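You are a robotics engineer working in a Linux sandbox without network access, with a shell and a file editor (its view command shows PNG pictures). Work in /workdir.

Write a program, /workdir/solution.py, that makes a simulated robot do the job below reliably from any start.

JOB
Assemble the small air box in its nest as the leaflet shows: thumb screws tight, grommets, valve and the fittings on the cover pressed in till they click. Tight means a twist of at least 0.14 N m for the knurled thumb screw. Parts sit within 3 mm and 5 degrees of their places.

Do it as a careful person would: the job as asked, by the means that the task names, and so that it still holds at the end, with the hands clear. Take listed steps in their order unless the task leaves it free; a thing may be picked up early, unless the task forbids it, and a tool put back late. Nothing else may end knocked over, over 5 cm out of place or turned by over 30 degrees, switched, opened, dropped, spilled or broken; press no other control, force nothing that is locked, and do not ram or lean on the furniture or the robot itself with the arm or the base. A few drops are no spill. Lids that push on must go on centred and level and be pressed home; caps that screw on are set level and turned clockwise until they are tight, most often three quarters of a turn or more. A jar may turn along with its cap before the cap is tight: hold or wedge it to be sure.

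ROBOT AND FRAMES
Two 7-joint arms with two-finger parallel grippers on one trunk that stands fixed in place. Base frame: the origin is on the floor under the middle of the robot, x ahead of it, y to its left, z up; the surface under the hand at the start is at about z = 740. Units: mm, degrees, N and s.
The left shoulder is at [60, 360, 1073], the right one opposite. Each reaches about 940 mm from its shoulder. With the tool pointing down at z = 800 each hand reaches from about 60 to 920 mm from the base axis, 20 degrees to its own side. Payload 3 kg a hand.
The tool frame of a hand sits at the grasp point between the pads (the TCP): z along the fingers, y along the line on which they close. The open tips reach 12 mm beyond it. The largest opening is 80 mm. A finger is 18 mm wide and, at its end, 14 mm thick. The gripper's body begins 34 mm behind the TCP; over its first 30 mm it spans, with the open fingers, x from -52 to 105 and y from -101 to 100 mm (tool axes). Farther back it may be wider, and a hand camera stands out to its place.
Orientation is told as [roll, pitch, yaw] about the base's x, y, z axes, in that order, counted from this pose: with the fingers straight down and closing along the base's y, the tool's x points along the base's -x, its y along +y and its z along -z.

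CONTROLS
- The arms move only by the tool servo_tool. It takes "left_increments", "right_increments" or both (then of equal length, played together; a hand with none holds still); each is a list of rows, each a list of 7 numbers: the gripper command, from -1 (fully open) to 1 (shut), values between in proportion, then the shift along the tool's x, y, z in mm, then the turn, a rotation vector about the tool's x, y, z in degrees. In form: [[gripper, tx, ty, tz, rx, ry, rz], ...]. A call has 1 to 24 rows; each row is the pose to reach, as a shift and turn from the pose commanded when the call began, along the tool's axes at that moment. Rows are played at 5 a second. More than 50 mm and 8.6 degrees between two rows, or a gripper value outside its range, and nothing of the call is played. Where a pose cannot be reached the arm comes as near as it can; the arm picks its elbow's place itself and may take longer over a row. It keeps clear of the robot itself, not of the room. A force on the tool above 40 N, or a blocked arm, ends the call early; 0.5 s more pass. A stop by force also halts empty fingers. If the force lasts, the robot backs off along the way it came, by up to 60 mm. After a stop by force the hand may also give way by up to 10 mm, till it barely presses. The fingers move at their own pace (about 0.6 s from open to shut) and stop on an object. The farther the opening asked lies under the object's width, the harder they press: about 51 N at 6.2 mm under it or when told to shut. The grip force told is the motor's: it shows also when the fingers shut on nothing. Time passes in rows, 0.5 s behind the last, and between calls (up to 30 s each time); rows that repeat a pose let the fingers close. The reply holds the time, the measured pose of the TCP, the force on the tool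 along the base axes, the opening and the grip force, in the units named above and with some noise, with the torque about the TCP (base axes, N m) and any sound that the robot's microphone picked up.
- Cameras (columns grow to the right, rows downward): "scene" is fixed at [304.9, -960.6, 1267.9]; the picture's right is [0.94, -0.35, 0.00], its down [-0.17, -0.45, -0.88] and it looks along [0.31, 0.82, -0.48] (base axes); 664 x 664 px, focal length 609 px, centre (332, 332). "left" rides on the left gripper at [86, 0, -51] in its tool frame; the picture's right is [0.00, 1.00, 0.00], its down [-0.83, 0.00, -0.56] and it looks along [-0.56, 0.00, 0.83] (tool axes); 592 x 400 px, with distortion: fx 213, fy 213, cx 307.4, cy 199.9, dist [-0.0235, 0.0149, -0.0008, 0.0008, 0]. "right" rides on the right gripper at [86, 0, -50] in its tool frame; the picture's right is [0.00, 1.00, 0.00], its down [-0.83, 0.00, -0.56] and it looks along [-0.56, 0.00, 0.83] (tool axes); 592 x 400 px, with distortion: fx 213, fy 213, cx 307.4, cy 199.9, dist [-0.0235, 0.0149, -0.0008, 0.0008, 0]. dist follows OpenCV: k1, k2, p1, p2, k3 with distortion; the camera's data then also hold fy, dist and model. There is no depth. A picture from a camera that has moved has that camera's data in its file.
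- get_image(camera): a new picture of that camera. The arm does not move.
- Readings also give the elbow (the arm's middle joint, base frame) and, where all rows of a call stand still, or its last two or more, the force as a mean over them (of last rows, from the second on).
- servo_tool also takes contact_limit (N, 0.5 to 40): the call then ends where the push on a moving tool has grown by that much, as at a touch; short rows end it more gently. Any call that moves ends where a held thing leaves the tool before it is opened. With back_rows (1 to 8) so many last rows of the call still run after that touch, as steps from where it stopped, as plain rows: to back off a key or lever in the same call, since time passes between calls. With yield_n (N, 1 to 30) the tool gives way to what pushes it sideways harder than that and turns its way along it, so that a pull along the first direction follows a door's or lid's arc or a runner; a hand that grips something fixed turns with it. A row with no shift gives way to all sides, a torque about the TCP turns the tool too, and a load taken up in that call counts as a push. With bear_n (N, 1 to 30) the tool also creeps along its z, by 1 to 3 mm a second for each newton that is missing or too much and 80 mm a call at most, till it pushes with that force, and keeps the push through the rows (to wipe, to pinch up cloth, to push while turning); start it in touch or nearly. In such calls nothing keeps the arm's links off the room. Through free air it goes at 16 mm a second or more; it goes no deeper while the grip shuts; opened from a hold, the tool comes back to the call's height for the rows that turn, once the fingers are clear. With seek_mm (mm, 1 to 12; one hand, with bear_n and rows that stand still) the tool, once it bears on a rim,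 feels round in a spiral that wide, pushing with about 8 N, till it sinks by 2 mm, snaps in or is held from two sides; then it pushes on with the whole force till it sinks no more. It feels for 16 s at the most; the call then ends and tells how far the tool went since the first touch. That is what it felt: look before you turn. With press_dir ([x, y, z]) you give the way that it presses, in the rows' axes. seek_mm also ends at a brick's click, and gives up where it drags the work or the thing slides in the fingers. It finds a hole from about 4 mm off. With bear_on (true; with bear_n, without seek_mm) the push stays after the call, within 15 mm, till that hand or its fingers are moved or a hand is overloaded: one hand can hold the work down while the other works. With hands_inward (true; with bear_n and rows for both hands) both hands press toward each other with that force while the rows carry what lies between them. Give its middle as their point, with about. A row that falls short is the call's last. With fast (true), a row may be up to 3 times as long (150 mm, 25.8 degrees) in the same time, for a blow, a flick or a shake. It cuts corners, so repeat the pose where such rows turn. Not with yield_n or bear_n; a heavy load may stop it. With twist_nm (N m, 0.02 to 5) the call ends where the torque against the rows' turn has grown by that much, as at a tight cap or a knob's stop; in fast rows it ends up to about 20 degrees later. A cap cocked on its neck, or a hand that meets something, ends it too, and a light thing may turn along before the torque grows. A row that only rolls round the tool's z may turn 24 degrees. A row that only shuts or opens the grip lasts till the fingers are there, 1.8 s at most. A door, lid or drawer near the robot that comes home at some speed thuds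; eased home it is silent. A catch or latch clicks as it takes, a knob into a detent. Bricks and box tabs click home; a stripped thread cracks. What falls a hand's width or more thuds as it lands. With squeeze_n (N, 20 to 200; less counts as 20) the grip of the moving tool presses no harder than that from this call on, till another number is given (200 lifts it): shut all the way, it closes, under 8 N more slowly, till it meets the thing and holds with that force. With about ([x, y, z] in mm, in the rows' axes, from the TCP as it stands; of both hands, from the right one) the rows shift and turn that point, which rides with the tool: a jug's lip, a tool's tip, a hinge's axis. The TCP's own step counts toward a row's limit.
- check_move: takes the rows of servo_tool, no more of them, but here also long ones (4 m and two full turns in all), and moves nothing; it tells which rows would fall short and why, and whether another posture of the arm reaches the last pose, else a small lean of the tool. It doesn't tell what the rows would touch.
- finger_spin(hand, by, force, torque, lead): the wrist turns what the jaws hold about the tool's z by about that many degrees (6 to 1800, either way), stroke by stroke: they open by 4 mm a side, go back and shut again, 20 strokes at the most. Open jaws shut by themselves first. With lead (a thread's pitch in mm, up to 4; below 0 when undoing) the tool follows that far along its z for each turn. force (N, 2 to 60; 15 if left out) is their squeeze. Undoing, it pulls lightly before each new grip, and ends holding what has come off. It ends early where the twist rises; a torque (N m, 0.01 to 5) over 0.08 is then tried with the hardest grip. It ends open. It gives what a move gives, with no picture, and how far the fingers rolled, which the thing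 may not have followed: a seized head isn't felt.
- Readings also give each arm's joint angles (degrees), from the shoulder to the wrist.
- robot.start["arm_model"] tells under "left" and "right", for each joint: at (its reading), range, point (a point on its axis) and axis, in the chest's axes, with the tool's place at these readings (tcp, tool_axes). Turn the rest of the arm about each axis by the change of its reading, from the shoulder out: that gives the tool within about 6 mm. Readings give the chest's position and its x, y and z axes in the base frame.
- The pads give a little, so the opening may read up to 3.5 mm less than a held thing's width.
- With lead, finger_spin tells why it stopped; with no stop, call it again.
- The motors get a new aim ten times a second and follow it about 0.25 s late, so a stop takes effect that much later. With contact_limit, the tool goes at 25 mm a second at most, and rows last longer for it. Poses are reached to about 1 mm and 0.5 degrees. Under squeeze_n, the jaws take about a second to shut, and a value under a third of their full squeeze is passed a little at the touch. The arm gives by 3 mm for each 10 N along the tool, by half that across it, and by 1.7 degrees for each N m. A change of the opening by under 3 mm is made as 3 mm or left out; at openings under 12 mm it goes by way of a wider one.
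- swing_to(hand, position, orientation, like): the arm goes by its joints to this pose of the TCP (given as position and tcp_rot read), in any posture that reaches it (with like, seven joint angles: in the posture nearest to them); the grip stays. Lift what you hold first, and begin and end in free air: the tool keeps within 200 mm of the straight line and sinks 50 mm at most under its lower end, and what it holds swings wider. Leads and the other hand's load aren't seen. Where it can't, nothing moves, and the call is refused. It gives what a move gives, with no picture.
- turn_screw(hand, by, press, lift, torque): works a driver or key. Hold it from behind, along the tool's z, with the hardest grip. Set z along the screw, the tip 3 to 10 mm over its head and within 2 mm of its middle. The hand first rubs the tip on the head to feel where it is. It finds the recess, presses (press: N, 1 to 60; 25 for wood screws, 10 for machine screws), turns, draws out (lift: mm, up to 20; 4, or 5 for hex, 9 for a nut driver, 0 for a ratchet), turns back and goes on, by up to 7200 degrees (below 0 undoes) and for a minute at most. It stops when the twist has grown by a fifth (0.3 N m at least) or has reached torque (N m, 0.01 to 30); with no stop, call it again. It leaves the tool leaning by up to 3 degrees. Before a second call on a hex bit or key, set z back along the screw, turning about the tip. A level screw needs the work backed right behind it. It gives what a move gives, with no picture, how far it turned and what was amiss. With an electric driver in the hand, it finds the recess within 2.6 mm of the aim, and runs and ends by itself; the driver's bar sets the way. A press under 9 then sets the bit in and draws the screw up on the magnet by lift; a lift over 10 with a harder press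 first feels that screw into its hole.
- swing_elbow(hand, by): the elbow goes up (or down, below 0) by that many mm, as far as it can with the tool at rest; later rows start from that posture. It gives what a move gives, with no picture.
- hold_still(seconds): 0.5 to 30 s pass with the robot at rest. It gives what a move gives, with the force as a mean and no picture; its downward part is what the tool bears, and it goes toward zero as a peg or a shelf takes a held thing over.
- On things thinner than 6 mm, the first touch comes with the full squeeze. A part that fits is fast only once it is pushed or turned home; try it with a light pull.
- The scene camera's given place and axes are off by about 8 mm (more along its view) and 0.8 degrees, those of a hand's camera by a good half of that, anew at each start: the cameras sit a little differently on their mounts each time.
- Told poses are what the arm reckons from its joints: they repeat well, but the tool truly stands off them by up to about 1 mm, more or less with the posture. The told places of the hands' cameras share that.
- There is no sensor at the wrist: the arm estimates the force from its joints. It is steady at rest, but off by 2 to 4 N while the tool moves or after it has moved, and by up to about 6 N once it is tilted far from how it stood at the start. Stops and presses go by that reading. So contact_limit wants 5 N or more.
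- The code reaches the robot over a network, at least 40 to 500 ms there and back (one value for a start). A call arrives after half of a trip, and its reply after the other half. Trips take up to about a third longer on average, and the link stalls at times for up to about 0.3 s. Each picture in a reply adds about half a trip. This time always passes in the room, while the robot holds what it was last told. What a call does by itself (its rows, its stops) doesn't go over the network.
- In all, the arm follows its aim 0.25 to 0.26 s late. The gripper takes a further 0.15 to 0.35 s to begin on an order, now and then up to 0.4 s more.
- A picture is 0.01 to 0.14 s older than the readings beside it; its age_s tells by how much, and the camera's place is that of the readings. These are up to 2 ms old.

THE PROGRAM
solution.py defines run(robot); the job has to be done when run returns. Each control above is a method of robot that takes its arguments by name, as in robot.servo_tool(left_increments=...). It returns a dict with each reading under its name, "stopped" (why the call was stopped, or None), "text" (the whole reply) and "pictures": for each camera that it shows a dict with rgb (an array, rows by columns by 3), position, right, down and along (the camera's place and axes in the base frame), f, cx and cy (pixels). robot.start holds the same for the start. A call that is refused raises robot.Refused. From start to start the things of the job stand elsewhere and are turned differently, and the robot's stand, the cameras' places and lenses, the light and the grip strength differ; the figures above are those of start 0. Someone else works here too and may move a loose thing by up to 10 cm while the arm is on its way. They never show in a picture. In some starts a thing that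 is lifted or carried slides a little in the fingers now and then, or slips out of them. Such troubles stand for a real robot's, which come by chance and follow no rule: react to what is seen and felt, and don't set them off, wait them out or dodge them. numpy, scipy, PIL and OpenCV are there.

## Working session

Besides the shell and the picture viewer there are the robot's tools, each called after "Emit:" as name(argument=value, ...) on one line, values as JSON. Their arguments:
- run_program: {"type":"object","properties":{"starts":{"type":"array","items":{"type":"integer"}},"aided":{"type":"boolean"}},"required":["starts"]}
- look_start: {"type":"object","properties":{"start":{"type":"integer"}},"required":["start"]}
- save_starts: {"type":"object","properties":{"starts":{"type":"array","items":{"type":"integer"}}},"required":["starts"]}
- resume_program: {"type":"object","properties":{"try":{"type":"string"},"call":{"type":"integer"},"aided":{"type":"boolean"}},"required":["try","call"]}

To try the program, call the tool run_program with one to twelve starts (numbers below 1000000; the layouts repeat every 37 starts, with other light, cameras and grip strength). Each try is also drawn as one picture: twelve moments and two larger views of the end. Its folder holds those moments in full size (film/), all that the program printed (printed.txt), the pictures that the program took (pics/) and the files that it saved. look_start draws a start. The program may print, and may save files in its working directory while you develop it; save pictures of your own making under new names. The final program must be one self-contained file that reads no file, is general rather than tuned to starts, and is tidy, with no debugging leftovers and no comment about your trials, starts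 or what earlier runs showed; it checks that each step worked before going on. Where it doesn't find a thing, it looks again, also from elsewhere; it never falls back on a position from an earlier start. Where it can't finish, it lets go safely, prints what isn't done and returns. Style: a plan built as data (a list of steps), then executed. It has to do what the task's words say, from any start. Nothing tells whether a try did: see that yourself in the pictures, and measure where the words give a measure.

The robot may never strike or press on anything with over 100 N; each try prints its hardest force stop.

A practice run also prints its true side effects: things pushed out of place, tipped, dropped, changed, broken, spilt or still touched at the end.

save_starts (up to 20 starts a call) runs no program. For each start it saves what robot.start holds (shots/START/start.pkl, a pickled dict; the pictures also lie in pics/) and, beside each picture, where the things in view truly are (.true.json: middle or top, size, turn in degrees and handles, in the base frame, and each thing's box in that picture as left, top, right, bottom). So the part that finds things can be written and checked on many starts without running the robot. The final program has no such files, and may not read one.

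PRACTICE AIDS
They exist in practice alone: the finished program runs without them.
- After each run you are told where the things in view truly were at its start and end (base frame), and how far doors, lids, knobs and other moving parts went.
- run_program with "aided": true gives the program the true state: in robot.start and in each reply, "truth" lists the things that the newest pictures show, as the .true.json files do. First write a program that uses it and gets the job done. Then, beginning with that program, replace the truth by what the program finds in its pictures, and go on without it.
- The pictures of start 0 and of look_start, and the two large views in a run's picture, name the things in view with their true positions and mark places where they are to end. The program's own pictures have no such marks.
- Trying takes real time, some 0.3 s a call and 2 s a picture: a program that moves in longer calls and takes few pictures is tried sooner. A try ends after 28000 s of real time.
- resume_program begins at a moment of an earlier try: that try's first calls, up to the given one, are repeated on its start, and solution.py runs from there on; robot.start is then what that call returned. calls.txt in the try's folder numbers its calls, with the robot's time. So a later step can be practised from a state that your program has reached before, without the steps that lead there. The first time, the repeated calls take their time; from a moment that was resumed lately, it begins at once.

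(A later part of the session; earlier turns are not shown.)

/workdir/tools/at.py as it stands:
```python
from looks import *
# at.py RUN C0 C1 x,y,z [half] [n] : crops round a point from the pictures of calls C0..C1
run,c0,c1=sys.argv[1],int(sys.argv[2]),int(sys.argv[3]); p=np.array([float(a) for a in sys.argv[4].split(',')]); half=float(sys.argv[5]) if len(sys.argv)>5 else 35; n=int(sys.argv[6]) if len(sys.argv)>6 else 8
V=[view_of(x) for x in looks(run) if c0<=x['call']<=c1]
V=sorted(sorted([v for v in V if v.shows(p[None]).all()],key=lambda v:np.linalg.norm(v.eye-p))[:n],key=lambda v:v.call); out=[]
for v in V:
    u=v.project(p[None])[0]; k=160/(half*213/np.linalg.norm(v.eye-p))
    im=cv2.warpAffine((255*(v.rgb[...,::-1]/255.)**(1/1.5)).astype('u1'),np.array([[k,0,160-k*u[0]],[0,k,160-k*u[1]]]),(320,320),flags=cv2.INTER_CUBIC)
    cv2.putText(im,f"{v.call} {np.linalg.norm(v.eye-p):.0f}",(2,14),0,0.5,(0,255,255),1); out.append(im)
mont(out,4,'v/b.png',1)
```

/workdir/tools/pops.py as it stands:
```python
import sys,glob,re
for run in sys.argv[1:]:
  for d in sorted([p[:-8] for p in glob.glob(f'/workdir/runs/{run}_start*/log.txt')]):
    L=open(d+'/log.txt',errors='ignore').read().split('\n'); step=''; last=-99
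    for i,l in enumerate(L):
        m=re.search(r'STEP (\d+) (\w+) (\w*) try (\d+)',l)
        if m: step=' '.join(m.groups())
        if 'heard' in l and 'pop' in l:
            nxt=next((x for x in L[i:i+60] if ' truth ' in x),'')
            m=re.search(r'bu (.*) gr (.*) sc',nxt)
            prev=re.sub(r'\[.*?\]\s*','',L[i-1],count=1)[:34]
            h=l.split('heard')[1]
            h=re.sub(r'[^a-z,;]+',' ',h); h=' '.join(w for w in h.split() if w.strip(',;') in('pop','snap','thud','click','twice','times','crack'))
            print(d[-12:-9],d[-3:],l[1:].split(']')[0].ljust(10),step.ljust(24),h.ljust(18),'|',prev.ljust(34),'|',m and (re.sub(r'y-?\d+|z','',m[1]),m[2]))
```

Emit:
run_program(starts=[188,189,190,191,192,193,194,195,196,197], aided=false)

```text
start 188: the program ran to its end; ended at 3312 s after 1748 calls; force stops 0; side effects: none; picture: runs/085_start188/film.png
truly, at the start (base frame, mm): water baffle middle [747.0, -132.0, 753.0], turned 0.0 degrees; support grid middle [876.0, 432.0, 744.0], turned 82.0 degrees; small filter element middle [539.0, 350.0, 758.0], turned -92.0 degrees; small air box cover middle [445.0, -274.0, 769.0], turned 71.0 degrees; brass bush middle [714.0, -87.0, 752.0], turned 27.0 degrees; brass bush middle [730.0, -50.0, 755.0], turned -165.0 degrees; brass bush middle [723.0, 1.0, 755.0], turned 88.0 degrees; flow straightener middle [786.0, -278.0, 766.0], turned -38.0 degrees; mounting grommet middle [497.0, 148.0, 749.0], turned 83.0 degrees; mounting grommet middle [734.0, 357.0, 749.0], turned 44.0 degrees; mounting grommet middle [855.0, 340.0, 749.0], turned -180.0 degrees; knurled thumb screw middle [803.0, 259.0, 748.0], turned 24.0 degrees; knurled thumb screw middle [798.0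, 124.0, 765.0], turned -90.0 degrees; knurled thumb screw middle [905.0, -169.0, 748.0], turned -40.0 degrees; knurled thumb screw middle [798.0, 28.0, 765.0], turned -90.0 degrees; drain valve middle [748.0, 458.0, 749.0], turned 96.0 degrees
truly, at the end (base frame, mm): small air box cover middle [611.0, 101.0, 832.0], turned -90.0 degrees; brass bush middle [576.0, -18.0, 771.0], turned -63.0 degrees; brass bush middle [645.0, -18.0, 771.0], turned 26.0 degrees; brass bush middle [577.0, 218.0, 771.0], turned -61.0 degrees; mounting grommet middle [576.0, -18.0, 766.0], turned 127.0 degrees; mounting grommet middle [577.0, 218.0, 766.0], turned 26.0 degrees; mounting grommet middle [644.0, -18.0, 766.0], turned -19.0 degrees; knurled thumb screw middle [534.0, 30.0, 819.0], turned 110.0 degrees; knurled thumb screw middle [688.0, 30.0, 819.0], turned -90.0 degrees; knurled thumb screw middle [688.0, 170.0, 819.0], turned 25.0 degrees; knurled thumb screw middle [534.0, 170.0, 819.0], turned -107.0 degrees; blanking bung middle [639.0, 149.0, 838.0], turned 14.0 degrees; air temperature sensor middle [586.0, 113.0, 839.0], turned -90.0 degrees; breather elbow middle [587.0, 167.0, 843.0], turned -91.0 degrees; outlet dust cap middle [611.0, 55.0, 864.0], turned 109.0 degrees
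mend: the bush has left its place
press (grommet): the grommet has left its place
DONE t=3312 cpu=326 mem=356

start 189: the program ran to its end; ended at 3270 s after 1867 calls; force stops 0; side effects: none; picture: runs/085_start189/film.png
truly, at the start (base frame, mm): water baffle middle [697.0, -182.0, 753.0], turned 0.0 degrees; support grid middle [681.0, 481.0, 744.0], turned 43.0 degrees; small filter element middle [476.0, 320.0, 758.0], turned 80.0 degrees; small air box cover middle [513.0, -261.0, 769.0], turned -80.0 degrees; brass bush middle [424.0, -51.0, 752.0], turned -76.0 degrees; brass bush middle [702.0, -22.0, 755.0], turned -90.0 degrees; brass bush middle [670.0, -45.0, 752.0], turned 104.0 degrees; flow straightener middle [809.0, -207.0, 753.0], turned -42.0 degrees; mounting grommet middle [666.0, 395.0, 758.0], turned -53.0 degrees; mounting grommet middle [613.0, 334.0, 749.0], turned -92.0 degrees; mounting grommet middle [567.0, 429.0, 749.0], turned -21.0 degrees; knurled thumb screw middle [679.0, 272.0, 748.0], turned 43.0 degrees; knurled thumb screw middle [743.0, 326.0, 748.0], turned 71.0 degrees; knurled thumb screw middle [628.0, -275.0, 748.0], turned 27.0 degrees; knurled thumb screw middle [690.0, 220.0, 751.0], turned 130.0 degrees; drain valve middle [643.0, 421.0, 748.0], turned 40.0 degrees
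truly, at the end (base frame, mm): small air box cover middle [560.0, 51.0, 832.0], turned -90.0 degrees; brass bush middle [527.0, 168.0, 771.0], turned -2.0 degrees; brass bush middle [594.0, -68.0, 771.0], turned -131.0 degrees; brass bush middle [526.0, -68.0, 771.0], turned -167.0 degrees; mounting grommet middle [526.0, -68.0, 766.0], turned -101.0 degrees; mounting grommet middle [527.0, 168.0, 766.0], turned -139.0 degrees; mounting grommet middle [594.0, -68.0, 766.0], turned 157.0 degrees; knurled thumb screw middle [483.0, -20.0, 819.0], turned 121.0 degrees; knurled thumb screw middle [637.0, -20.0, 819.0], turned -137.0 degrees; knurled thumb screw middle [638.0, 120.0, 819.0], turned -127.0 degrees; blanking bung middle [588.0, 99.0, 838.0], turned -29.0 degrees; air temperature sensor middle [535.0, 63.0, 839.0], turned -93.0 degrees; breather elbow middle [537.0, 117.0, 843.0], turned -92.0 degrees; outlet dust cap middle [560.0, 5.0, 864.0], turned 80.0 degrees
press (grommet): the grommet does not sit as deep as it should
DONE t=3270 cpu=319 mem=434

start 190: the program ran to its end; ended at 3294 s after 1818 calls; force stops 2, the hardest at 40 N; side effects: none; picture: runs/085_start190/film.png
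truly, at the start (base frame, mm): water baffle middle [925.0, -331.0, 751.0], turned -1.0 degrees; support grid middle [733.0, 404.0, 744.0], turned -161.0 degrees; small filter element middle [542.0, 282.0, 758.0], turned 89.0 degrees; small air box cover middle [474.0, -317.0, 769.0], turned -138.0 degrees; brass bush middle [717.0, 249.0, 752.0], turned 27.0 degrees; brass bush middle [592.0, -158.0, 752.0], turned 129.0 degrees; brass bush middle [676.0, -161.0, 752.0], turned 112.0 degrees; flow straightener middle [781.0, -320.0, 766.0], turned -90.0 degrees; mounting grommet middle [750.0, 381.0, 749.0], turned 124.0 degrees; mounting grommet middle [728.0, 297.0, 749.0], turned -116.0 degrees; mounting grommet middle [804.0, -157.0, 752.0], turned 7.0 degrees; knurled thumb screw middle [678.0, 173.0, 748.0], turned -66.0 degrees; knurled thumb screw middle [655.0, -212.0, 748.0], turned 63.0 degrees; knurled thumb screw middle [798.0, -24.0, 765.0], turned -90.0 degrees; knurled thumb screw middle [836.0, -230.0, 748.0], turned 57.0 degrees; drain valve middle [718.0, 317.0, 752.0], turned -165.0 degrees
truly, at the end (base frame, mm): small air box cover middle [611.0, -1.0, 832.0], turned -90.0 degrees; brass bush middle [577.0, 118.0, 771.0], turned 13.0 degrees; brass bush middle [644.0, -118.0, 771.0], turned 113.0 degrees; brass bush middle [577.0, -118.0, 771.0], turned 52.0 degrees; mounting grommet middle [576.0, -118.0, 766.0], turned 98.0 degrees; mounting grommet middle [577.0, 118.0, 766.0], turned -156.0 degrees; mounting grommet middle [644.0, -118.0, 766.0], turned -67.0 degrees; knurled thumb screw middle [533.0, -70.0, 819.0], turned -45.0 degrees; knurled thumb screw middle [534.0, 70.0, 819.0], turned 78.0 degrees; knurled thumb screw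 middle [687.0, -70.0, 819.0], turned 123.0 degrees; knurled thumb screw middle [688.0, 70.0, 819.0], turned 126.0 degrees; blanking bung middle [639.0, 47.0, 837.0], turned -58.0 degrees; air temperature sensor middle [586.0, 11.0, 839.0], turned -90.0 degrees; breather elbow middle [587.0, 66.0, 843.0], turned -89.0 degrees; outlet dust cap middle [611.0, -47.0, 864.0], turned -41.0 degrees
fit part (grommet): the hand met something on its way to the grommet
DONE t=3294 cpu=1705 mem=385

start 191: the program ran to its end; ended at 3625 s after 2112 calls; force stops 0; side effects: ab bung on the floor; picture: runs/085_start191/film.png
truly, at the start (base frame, mm): water baffle middle [854.0, -291.0, 751.0], turned 51.0 degrees; support grid middle [746.0, 419.0, 744.0], turned 9.0 degrees; small filter element middle [428.0, 309.0, 758.0], turned -46.0 degrees; small air box cover middle [512.0, -270.0, 769.0], turned -7.0 degrees; brass bush middle [622.0, 260.0, 752.0], turned -2.0 degrees; brass bush middle [702.0, -22.0, 755.0], turned -90.0 degrees; brass bush middle [692.0, -100.0, 755.0], turned 63.0 degrees; flow straightener middle [731.0, -299.0, 766.0], turned -131.0 degrees; mounting grommet middle [751.0, 323.0, 749.0], turned 75.0 degrees; mounting grommet middle [768.0, 234.0, 749.0], turned 28.0 degrees; mounting grommet middle [702.0, 74.0, 760.0], turned -90.0 degrees; knurled thumb screw middle [748.0, 122.0, 765.0], turned -90.0 degrees; knurled thumb screw middle [826.0, -192.0, 748.0], turned 81.0 degrees; knurled thumb screw middle [856.0, 304.0, 751.0], turned -88.0 degrees; knurled thumb screw middle [673.0, 33.0, 765.0], turned -171.0 degrees; drain valve middle [563.0, 206.0, 749.0], turned 17.0 degrees
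truly, at the end (base frame, mm): small air box cover middle [560.0, 50.0, 832.0], turned -91.0 degrees; brass bush middle [527.0, 168.0, 771.0], turned -2.0 degrees; brass bush middle [525.0, -68.0, 771.0], turned -135.0 degrees; brass bush middle [593.0, -68.0, 771.0], turned -147.0 degrees; flow straightener middle [731.0, -299.0, 766.0], turned -131.0 degrees; mounting grommet middle [525.0, -68.0, 766.0], turned -63.0 degrees; mounting grommet middle [593.0, -68.0, 766.0], turned 20.0 degrees; mounting grommet middle [527.0, 168.0, 766.0], turned 158.0 degrees; knurled thumb screw middle [637.0, -21.0, 819.0], turned 88.0 degrees; knurled thumb screw middle [637.0, 119.0, 819.0], turned -72.0 degrees; knurled thumb screw middle [483.0, -20.0, 819.0], turned 5.0 degrees; knurled thumb screw middle [483.0, 120.0, 819.0], turned -40.0 degrees; air temperature sensor middle [440.0, 21.0, 749.0], turned 108.0 degrees; breather elbow middle [745.0, -196.0, 759.0], turned -90.0 degrees; outlet dust cap middle [691.0, -389.0, 760.0], turned -4.0 degrees
fit part (grommet): the grommet has slipped from the hand
fit part (screw): the screw has slipped from the hand
fit part (bung): the bung has slipped from the hand
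fit part (bung): no bung is to be seen
FAILED at 39 t=3624 cpu=572 mem=356

start 192: the program ran to its end; ended at 4483 s after 2185 calls; force stops 1, the hardest at 40 N; side effects: none; picture: runs/085_start192/film.png
truly, at the start (base frame, mm): water baffle middle [674.0, -508.0, 751.0], turned -111.0 degrees; support grid middle [700.0, 287.0, 744.0], turned 173.0 degrees; small filter element middle [484.0, 311.0, 758.0], turned 71.0 degrees; small air box cover middle [465.0, -351.0, 769.0], turned -76.0 degrees; brass bush middle [403.0, -65.0, 752.0], turned -28.0 degrees; brass bush middle [873.0, -359.0, 752.0], turned 104.0 degrees; brass bush middle [796.0, -287.0, 752.0], turned 17.0 degrees; flow straightener middle [665.0, -304.0, 761.0], turned -99.0 degrees; mounting grommet middle [645.0, -4.0, 753.0], turned -61.0 degrees; mounting grommet middle [681.0, 260.0, 750.0], turned 58.0 degrees; mounting grommet middle [643.0, 116.0, 749.0], turned 6.0 degrees; knurled thumb screw middle [743.0, 106.0, 751.0], turned -15.0 degrees; knurled thumb screw middle [557.0, 153.0, 751.0], turned 44.0 degrees; knurled thumb screw middle [748.0, -74.0, 765.0], turned -90.0 degrees; knurled thumb screw middle [844.0, -288.0, 751.0], turned -106.0 degrees; drain valve middle [703.0, -204.0, 748.0], turned 118.0 degrees
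truly, at the end (base frame, mm): small air box cover middle [560.0, -51.0, 832.0], turned -90.0 degrees; brass bush middle [527.0, 67.0, 771.0], turned -89.0 degrees; brass bush middle [526.0, -168.0, 771.0], turned 179.0 degrees; brass bush middle [594.0, -168.0, 771.0], turned 32.0 degrees; flow straightener middle [560.0, -96.0, 860.0], turned -177.0 degrees; mounting grommet middle [526.0, -168.0, 766.0], turned -22.0 degrees; mounting grommet middle [594.0, -168.0, 766.0], turned -173.0 degrees; mounting grommet middle [527.0, 68.0, 766.0], turned 67.0 degrees; knurled thumb screw middle [638.0, 20.0, 819.0], turned -112.0 degrees; knurled thumb screw middle [484.0, 20.0, 819.0], turned -38.0 degrees; knurled thumb screw middle [637.0, -120.0, 819.0], turned 29.0 degrees; knurled thumb screw middle [483.0, -120.0, 819.0], turned 78.0 degrees; blanking bung middle [588.0, -3.0, 838.0], turned 68.0 degrees; air temperature sensor middle [535.0, -39.0, 839.0], turned -90.0 degrees; breather elbow middle [536.0, 16.0, 843.0], turned -88.0 degrees; outlet dust cap middle [789.0, -449.0, 761.0], turned 42.0 degrees
fit part (cap): no cap is to be seen
FAILED at 47 t=4446 cpu=933 mem=363

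start 193: the program ran to its end; ended at 3000 s after 1685 calls; force stops 2, the hardest at 40 N; side effects: none; picture: runs/085_start193/film.png
truly, at the start (base frame, mm): water baffle middle [697.0, -132.0, 753.0], turned 0.0 degrees; support grid middle [753.0, 471.0, 744.0], turned 159.0 degrees; small filter element middle [421.0, 408.0, 758.0], turned -167.0 degrees; small air box cover middle [511.0, -273.0, 769.0], turned 144.0 degrees; brass bush middle [702.0, 76.0, 755.0], turned -90.0 degrees; brass bush middle [435.0, -39.0, 752.0], turned 5.0 degrees; brass bush middle [669.0, 4.0, 752.0], turned -57.0 degrees; flow straightener middle [749.0, -152.0, 766.0], turned -81.0 degrees; mounting grommet middle [652.0, 443.0, 749.0], turned 108.0 degrees; mounting grommet middle [515.0, 266.0, 749.0], turned -65.0 degrees; mounting grommet middle [678.0, 265.0, 749.0], turned -89.0 degrees; knurled thumb screw middle [748.0, 172.0, 765.0], turned -90.0 degrees; knurled thumb screw middle [615.0, 281.0, 748.0], turned 139.0 degrees; knurled thumb screw middle [556.0, -87.0, 748.0], turned 70.0 degrees; knurled thumb screw middle [738.0, -64.0, 759.0], turned -85.0 degrees; drain valve middle [781.0, 420.0, 748.0], turned -111.0 degrees
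truly, at the end (base frame, mm): small air box cover middle [560.0, 100.0, 832.0], turned -90.0 degrees; brass bush middle [526.0, -19.0, 771.0], turned 0.0 degrees; brass bush middle [526.0, 217.0, 771.0], turned 96.0 degrees; brass bush middle [595.0, -18.0, 771.0], turned 34.0 degrees; mounting grommet middle [526.0, -18.0, 766.0], turned 162.0 degrees; mounting grommet middle [594.0, -18.0, 766.0], turned -95.0 degrees; mounting grommet middle [527.0, 218.0, 766.0], turned 91.0 degrees; knurled thumb screw middle [638.0, 30.0, 819.0], turned 103.0 degrees; knurled thumb screw middle [638.0, 170.0, 819.0], turned 146.0 degrees; knurled thumb screw middle [484.0, 170.0, 819.0], turned 92.0 degrees; knurled thumb screw middle [484.0, 30.0, 819.0], turned -82.0 degrees; blanking bung middle [588.0, 148.0, 838.0], turned 26.0 degrees; air temperature sensor middle [535.0, 112.0, 839.0], turned -90.0 degrees; breather elbow middle [536.0, 166.0, 843.0], turned -88.0 degrees; outlet dust cap middle [561.0, 54.0, 864.0], turned 106.0 degrees
fit part (elbow): the elbow has slipped from the hand
fit part (elbow): the elbow does not lie true
fit part (cap): the cap has slipped from the hand
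DONE t=3000 cpu=251 mem=434

start 194: the program ran to its end; ended at 3697 s after 1844 calls; force stops 0; side effects: none; picture: runs/085_start194/film.png
truly, at the start (base frame, mm): water baffle middle [697.0, -282.0, 753.0], turned 0.0 degrees; support grid middle [629.0, 251.0, 744.0], turned -81.0 degrees; small filter element middle [440.0, 217.0, 758.0], turned -72.0 degrees; small air box cover middle [428.0, -382.0, 769.0], turned -165.0 degrees; brass bush middle [739.0, 165.0, 752.0], turned 130.0 degrees; brass bush middle [787.0, 51.0, 746.0], turned 65.0 degrees; brass bush middle [702.0, -170.0, 755.0], turned -90.0 degrees; flow straightener middle [758.0, -297.0, 766.0], turned -105.0 degrees; mounting grommet middle [634.0, 299.0, 749.0], turned 29.0 degrees; mounting grommet middle [720.0, 268.0, 749.0], turned -128.0 degrees; mounting grommet middle [731.0, 214.0, 749.0], turned 151.0 degrees; knurled thumb screw middle [748.0, 22.0, 765.0], turned -90.0 degrees; knurled thumb screw middle [748.0, -26.0, 765.0], turned -90.0 degrees; knurled thumb screw middle [645.0, 125.0, 748.0], turned 142.0 degrees; knurled thumb screw middle [668.0, -227.0, 751.0], turned 71.0 degrees; drain valve middle [598.0, 244.0, 748.0], turned -82.0 degrees
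truly, at the end (base frame, mm): small air box cover middle [561.0, -50.0, 832.0], turned -90.0 degrees; brass bush middle [527.0, 68.0, 771.0], turned -42.0 degrees; brass bush middle [595.0, -168.0, 771.0], turned 104.0 degrees; brass bush middle [527.0, -168.0, 771.0], turned 176.0 degrees; mounting grommet middle [594.0, -168.0, 766.0], turned 79.0 degrees; mounting grommet middle [526.0, 68.0, 766.0], turned -173.0 degrees; mounting grommet middle [526.0, -168.0, 766.0], turned -128.0 degrees; knurled thumb screw middle [483.0, 20.0, 819.0], turned -146.0 degrees; knurled thumb screw middle [637.0, -120.0, 819.0], turned 169.0 degrees; knurled thumb screw middle [637.0, 20.0, 819.0], turned 45.0 degrees; knurled thumb screw middle [483.0, -120.0, 819.0], turned 43.0 degrees; blanking bung middle [589.0, -2.0, 837.0], turned -178.0 degrees; air temperature sensor middle [536.0, -38.0, 839.0], turned -90.0 degrees; breather elbow middle [537.0, 17.0, 843.0], turned -92.0 degrees; outlet dust cap middle [561.0, -96.0, 864.0], turned -141.0 degrees
press (grommet): the grommet does not sit as deep as it should
fit part (grommet): the jaws did not close on the grommet as planned
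fit part (cover): the cover has slipped from the hand
fit part (screw): the screw has slipped from the hand
fit part (screw): the screw has slipped from the hand
DONE t=3697 cpu=282 mem=359

start 195: the program ran to its end; ended at 3305 s after 1770 calls; force stops 2, the hardest at 43 N; side effects: none; picture: runs/085_start195/film.png
truly, at the start (base frame, mm): water baffle middle [697.0, -182.0, 753.0], turned 0.0 degrees; support grid middle [791.0, 372.0, 744.0], turned 100.0 degrees; small filter element middle [513.0, 423.0, 758.0], turned 92.0 degrees; small air box cover middle [512.0, -326.0, 769.0], turned -170.0 degrees; brass bush middle [543.0, -112.0, 752.0], turned -99.0 degrees; brass bush middle [780.0, -158.0, 752.0], turned 107.0 degrees; brass bush middle [580.0, -107.0, 752.0], turned 59.0 degrees; flow straightener middle [830.0, -277.0, 753.0], turned 128.0 degrees; mounting grommet middle [588.0, 244.0, 749.0], turned -10.0 degrees; mounting grommet middle [818.0, 331.0, 749.0], turned -57.0 degrees; mounting grommet middle [750.0, 240.0, 749.0], turned -144.0 degrees; knurled thumb screw middle [663.0, 234.0, 748.0], turned -84.0 degrees; knurled thumb screw middle [698.0, 122.0, 765.0], turned -166.0 degrees; knurled thumb screw middle [802.0, -224.0, 748.0], turned 15.0 degrees; knurled thumb screw middle [512.0, 225.0, 751.0], turned -103.0 degrees; drain valve middle [657.0, 313.0, 749.0], turned -12.0 degrees
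truly, at the end (base frame, mm): small air box cover middle [560.0, 51.0, 832.0], turned -90.0 degrees; brass bush middle [527.0, 169.0, 771.0], turned -1.0 degrees; brass bush middle [594.0, -68.0, 771.0], turned 166.0 degrees; brass bush middle [526.0, -68.0, 771.0], turned 43.0 degrees; mounting grommet middle [527.0, 168.0, 766.0], turned -39.0 degrees; mounting grommet middle [594.0, -68.0, 766.0], turned 81.0 degrees; mounting grommet middle [526.0, -68.0, 766.0], turned 159.0 degrees; knurled thumb screw middle [484.0, 120.0, 819.0], turned -142.0 degrees; knurled thumb screw middle [637.0, -20.0, 819.0], turned -172.0 degrees; knurled thumb screw middle [483.0, -20.0, 819.0], turned -32.0 degrees; knurled thumb screw middle [638.0, 120.0, 819.0], turned 175.0 degrees; blanking bung middle [588.0, 99.0, 838.0], turned 56.0 degrees; air temperature sensor middle [535.0, 63.0, 839.0], turned -90.0 degrees; breather elbow middle [537.0, 117.0, 843.0], turned -92.0 degrees; outlet dust cap middle [560.0, 5.0, 864.0], turned -24.0 degrees
DONE t=3305 cpu=423 mem=361

start 196: the program ran to its end; ended at 4400 s after 2270 calls; force stops 2, the hardest at 43 N; side effects: none; picture: runs/085_start196/film.png
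truly, at the start (base frame, mm): water baffle middle [747.0, -232.0, 753.0], turned 0.0 degrees; support grid middle [824.0, 353.0, 744.0], turned -25.0 degrees; small filter element middle [553.0, 304.0, 758.0], turned -84.0 degrees; small air box cover middle [440.0, -302.0, 769.0], turned -111.0 degrees; brass bush middle [650.0, 247.0, 752.0], turned -123.0 degrees; brass bush middle [621.0, -382.0, 752.0], turned 121.0 degrees; brass bush middle [624.0, -301.0, 752.0], turned 105.0 degrees; flow straightener middle [772.0, -445.0, 753.0], turned 134.0 degrees; mounting grommet middle [691.0, 228.0, 749.0], turned 55.0 degrees; mounting grommet middle [752.0, 355.0, 749.0], turned 87.0 degrees; mounting grommet middle [830.0, 328.0, 750.0], turned 32.0 degrees; knurled thumb screw middle [750.0, -24.0, 765.0], turned -142.0 degrees; knurled thumb screw middle [717.0, 124.0, 748.0], turned -81.0 degrees; knurled thumb screw middle [797.0, -122.0, 763.0], turned 21.0 degrees; knurled thumb screw middle [701.0, -242.0, 751.0], turned 54.0 degrees; drain valve middle [789.0, 212.0, 749.0], turned 160.0 degrees
truly, at the end (base frame, mm): small air box cover middle [610.0, 0.0, 832.0], turned -90.0 degrees; brass bush middle [577.0, 118.0, 771.0], turned 169.0 degrees; brass bush middle [645.0, -119.0, 771.0], turned -17.0 degrees; brass bush middle [576.0, -119.0, 771.0], turned -147.0 degrees; mounting grommet middle [577.0, 117.0, 766.0], turned 23.0 degrees; mounting grommet middle [576.0, -119.0, 766.0], turned 36.0 degrees; mounting grommet middle [644.0, -119.0, 766.0], turned 67.0 degrees; knurled thumb screw middle [687.0, -71.0, 819.0], turned 137.0 degrees; knurled thumb screw middle [688.0, 69.0, 819.0], turned 72.0 degrees; knurled thumb screw middle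 [534.0, 70.0, 819.0], turned -2.0 degrees; knurled thumb screw middle [533.0, -70.0, 819.0], turned 76.0 degrees; blanking bung middle [638.0, 47.0, 838.0], turned -160.0 degrees; air temperature sensor middle [585.0, 12.0, 839.0], turned -91.0 degrees; breather elbow middle [586.0, 66.0, 843.0], turned -87.0 degrees; outlet dust cap middle [611.0, -46.0, 864.0], turned -51.0 degrees
fit part (bush): the bush has slipped from the hand
mend: the bush has left its place
press (grommet): the grommet has left its place
fit part (grommet): the grommet has slipped from the hand
fit part (bung): the bung has slipped from the hand
fit part (elbow): the elbow has slipped from the hand
DONE t=4400 cpu=550 mem=436

start 197: the program ran to its end; ended at 3647 s after 1929 calls; force stops 0; side effects: none; picture: runs/085_start197/film.png
truly, at the start (base frame, mm): water baffle middle [658.0, -430.0, 751.0], turned 113.0 degrees; support grid middle [770.0, 460.0, 744.0], turned 173.0 degrees; small filter element middle [510.0, 433.0, 758.0], turned 119.0 degrees; small air box cover middle [474.0, -189.0, 769.0], turned 92.0 degrees; brass bush middle [670.0, 201.0, 752.0], turned -94.0 degrees; brass bush middle [672.0, 21.0, 755.0], turned -2.0 degrees; brass bush middle [773.0, -56.0, 752.0], turned 48.0 degrees; flow straightener middle [820.0, -175.0, 753.0], turned 21.0 degrees; mounting grommet middle [475.0, 270.0, 749.0], turned -52.0 degrees; mounting grommet middle [680.0, 362.0, 749.0], turned -70.0 degrees; mounting grommet middle [729.0, -238.0, 762.0], turned -76.0 degrees; knurled thumb screw middle [745.0, 260.0, 748.0], turned 21.0 degrees; knurled thumb screw middle [747.0, 307.0, 748.0], turned -140.0 degrees; knurled thumb screw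 middle [805.0, -240.0, 748.0], turned -22.0 degrees; knurled thumb screw middle [744.0, -159.0, 764.0], turned -163.0 degrees; drain valve middle [669.0, 286.0, 749.0], turned -118.0 degrees
truly, at the end (base frame, mm): small air box cover middle [561.0, 100.0, 832.0], turned -90.0 degrees; brass bush middle [527.0, 218.0, 771.0], turned 174.0 degrees; brass bush middle [526.0, -18.0, 771.0], turned -14.0 degrees; brass bush middle [594.0, -18.0, 771.0], turned -137.0 degrees; mounting grommet middle [527.0, 218.0, 766.0], turned -112.0 degrees; mounting grommet middle [526.0, -18.0, 766.0], turned -113.0 degrees; mounting grommet middle [594.0, -18.0, 766.0], turned -158.0 degrees; knurled thumb screw middle [483.0, 30.0, 819.0], turned 58.0 degrees; knurled thumb screw middle [484.0, 170.0, 819.0], turned -84.0 degrees; knurled thumb screw middle [638.0, 170.0, 819.0], turned 10.0 degrees; knurled thumb screw middle [637.0, 30.0, 819.0], turned -32.0 degrees; blanking bung middle [589.0, 148.0, 837.0], turned -157.0 degrees; air temperature sensor middle [536.0, 112.0, 839.0], turned -90.0 degrees; breather elbow middle [536.0, 167.0, 843.0], turned -90.0 degrees; outlet dust cap middle [561.0, 54.0, 864.0], turned -81.0 degrees
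fit part (bush): the bush is not where it was
start screw (screw): a screw does not stand in its hole
fit part (elbow): the elbow has slipped from the hand
fit part (elbow): the elbow has slipped from the hand
fit part (elbow): the elbow does not lie true
fit part (straightener): the straightener has slipped from the hand
DONE t=3647 cpu=342 mem=386
```

```bash
cd /workdir
n=$(grep -an "STEP 39 " runs/085_start191/log.txt | head -1 | cut -d: -f1); sed -n "$n,$((n+28))p" runs/085_start191/log.txt | grep -av swing_el | cut -c1-170; echo; grep -a "cap" runs/085_start192/log.txt | cut -c1-150 | sed 's/cover.*cap/… cap/' | head -24; python3 tools/pops.py 085 | cut -c1-160 | head -30
```

```text
[1372 2421s] STEP 39 fit_part bung try 1 cpu 236
[1383 2440s]   measured  bung[ 804.8 -212.8  749.4] t98 s0.45 local [261.8 245.3   9.4] moved 1.2 8 (was s0.50)
[1395 2460s]   measured  bung[ 804.7 -212.8  749.3] t98 s0.45 local [261.8 245.2   9.3] moved 1.1 8 (was s0.50)
[1395 2460s]   way R w16/30 d7y59-d7y180 t98 (1.9/2.4) > L w16/30 u53y-180-d45y-150 t0H (2.2/2.8)
[1402 2480s]     feel 0.7 z759.2 xy[ 0.6 -0.1] 
[1405 2484s]     grip True w15.7/15.7 gf35.6
[1407 2485s]     load [ 0.2 -0.3  0.3] [-0.1 -2.  -0.6] s0.43 w15.7 gf35.9
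[1407 2485s]   set_down
[1411 2496s]     feel 1.7 z758.5 xy[ 0.3 -0.4] touch
[1413 2498s]   released at [ 150.4 -169.2   10.5] tilt 97.9 F[ 1.  -0.8  0.9] w15.7>30 d5y180
[1426 2523s]   measured  bung[ 381.2 -101.4  749.3] t98 s0.42 local [ 150.8 -178.4    9.3] moved 1.2 2 (was s0.43)
[1438 2539s]   measured  bung[ 380.8 -101.5  748.1] t90 s0.49 local [ 150.9 -178.8    8.1] moved 1.3 8 (was s0.43)
[1438 2539s]   way L w16/30 u45y179-d45y-75 t0H (1.4/2.0)
[1445 2552s]     feel -0.1 z757.9 xy[-0.2 -0. ] 
[1447 2553s]      stopped: stopped in row 1 (left hand): the held thing left the tool; the commanded pose is now the measured one
[1448 2556s]     grip True w15.7/15.7 gf37.0
[1450 2557s]     load [-0.   0.2 -0. ] [-0.  -2.7  0.1] s0.50 w15.7 gf36.9
[1450 2557s]   insert
[1451 2557s]      heard thud
[1451 2557s]      stopped: stopped in row 17 (left hand): the held thing left the tool; the commanded pose is now the measured one

[101 154s]   stock(44 views): cover[ 465.5 -351.6  768.8] t0 s0.66 grid[700.6 287.3 744.5] t0 s0.52 filter[484.3 311.1 758. ] t0 s0.68 valve[ 703.6 -2
[1561 3185s] STEP 47 fit_part cap try 1 cpu 287
[1578 3209s]   stock(8 views): | missing ['cap']
[1596 3268s]   stock(8 views): | missing ['cap']
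[1616 3329s]   stock(8 views): | missing ['cap']
[1632 3355s]   stock(8 views): | missing ['cap']
[1656 3420s]   stock(8 views): | missing ['cap']
[1679 3476s]   stock(8 views): | missing ['cap']
[1699 3517s]   stock(8 views): | missing ['cap']
[1724 3564s]   stock(8 views): | missing ['cap']
[1751 3611s]   stock(8 views): | missing ['cap']
[1769 3642s]   stock(8 views): | missing ['cap']
[1789 3678s]   stock(8 views): | missing ['cap']
[1808 3713s]   stock(8 views): | missing ['cap']
[1826 3742s]   stock(8 views): | missing ['cap']
[1850 3785s]   stock(8 views): | missing ['cap']
[1872 3825s]   stock(8 views): | missing ['cap']
[1893 3861s]   stock(8 views): | missing ['cap']
[1909 3917s]   stock(8 views): | missing ['cap']
[1930 3979s]   stock(8 views): | missing ['cap']
[1949 4008s]   stock(8 views): | missing ['cap']
[1972 4075s]   stock(8 views): | missing ['cap']
[1995 4134s]   stock(8 views): | missing ['cap']
[2016 4176s]   stock(8 views): | missing ['cap']
085 188 861 1539s  30 fit_part screw 1      pop                | load [0. 0. 0.] [-0.2  0.5  0.1] s | None
085 195 552 1073s  10 press bush 1          pop                | stance right d0y90                 | None
085 196 1262 2451s 38 tighten screw 1       pop                | turn 1 tz0.01 gf41.5               | None
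```

```bash
cd /workdir && export OMP_NUM_THREADS=1; python3 tools/at.py 085_start192 0 2200 789,-449,761 60 8
```

```text
(no output)
```

View /workdir/v/b.png

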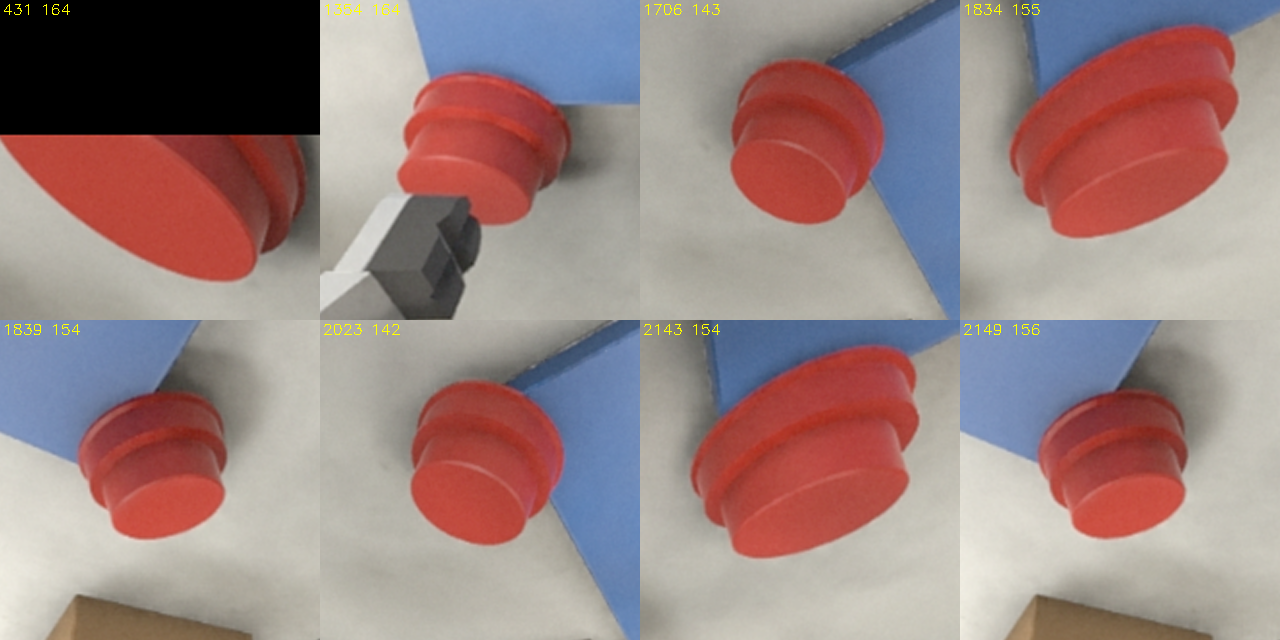

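```bash
cd /workdir && awk '/^def find_small/{exit} f{print} /^SMALL/{f=1; print}' src/50_find.py | sed -n '/^def has_colour/,$p' | head -190; grep -n "^def " tools/looks.py
```

```text
3:def looks(run):
13:def view_of(x,mount=None):
18:def things_of(x): return [Thing(k,SHAPES[k],T.astype(float),1) for k,T in x['things'] for k in [k.replace('trays','nest')]]
19:def held_of(x): return x['held'] and Thing(x['held'][0],SHAPES[x['held'][0]],shifted(x['tool'],rig_of(x['mount']).offset)@x['held'][1])
20:def dT(T):
22:def dway(r): return r and ' > '.join(f'{"LR"[m.arm]}{"*"*m.start.pinched} w{m.width:.0f}/{m.opening:.0f} {dT(m.take)}-{dT(m.give)} t{tilt(m.end.thing.pose):.0f}{"H"*bool(m.end.seat)} ({m.effort:.1f}/{m.price:.1f})' for m in r)
23:def fake_job(start,things):
25:def job_at(run,call):
27:def dsite(s):
```

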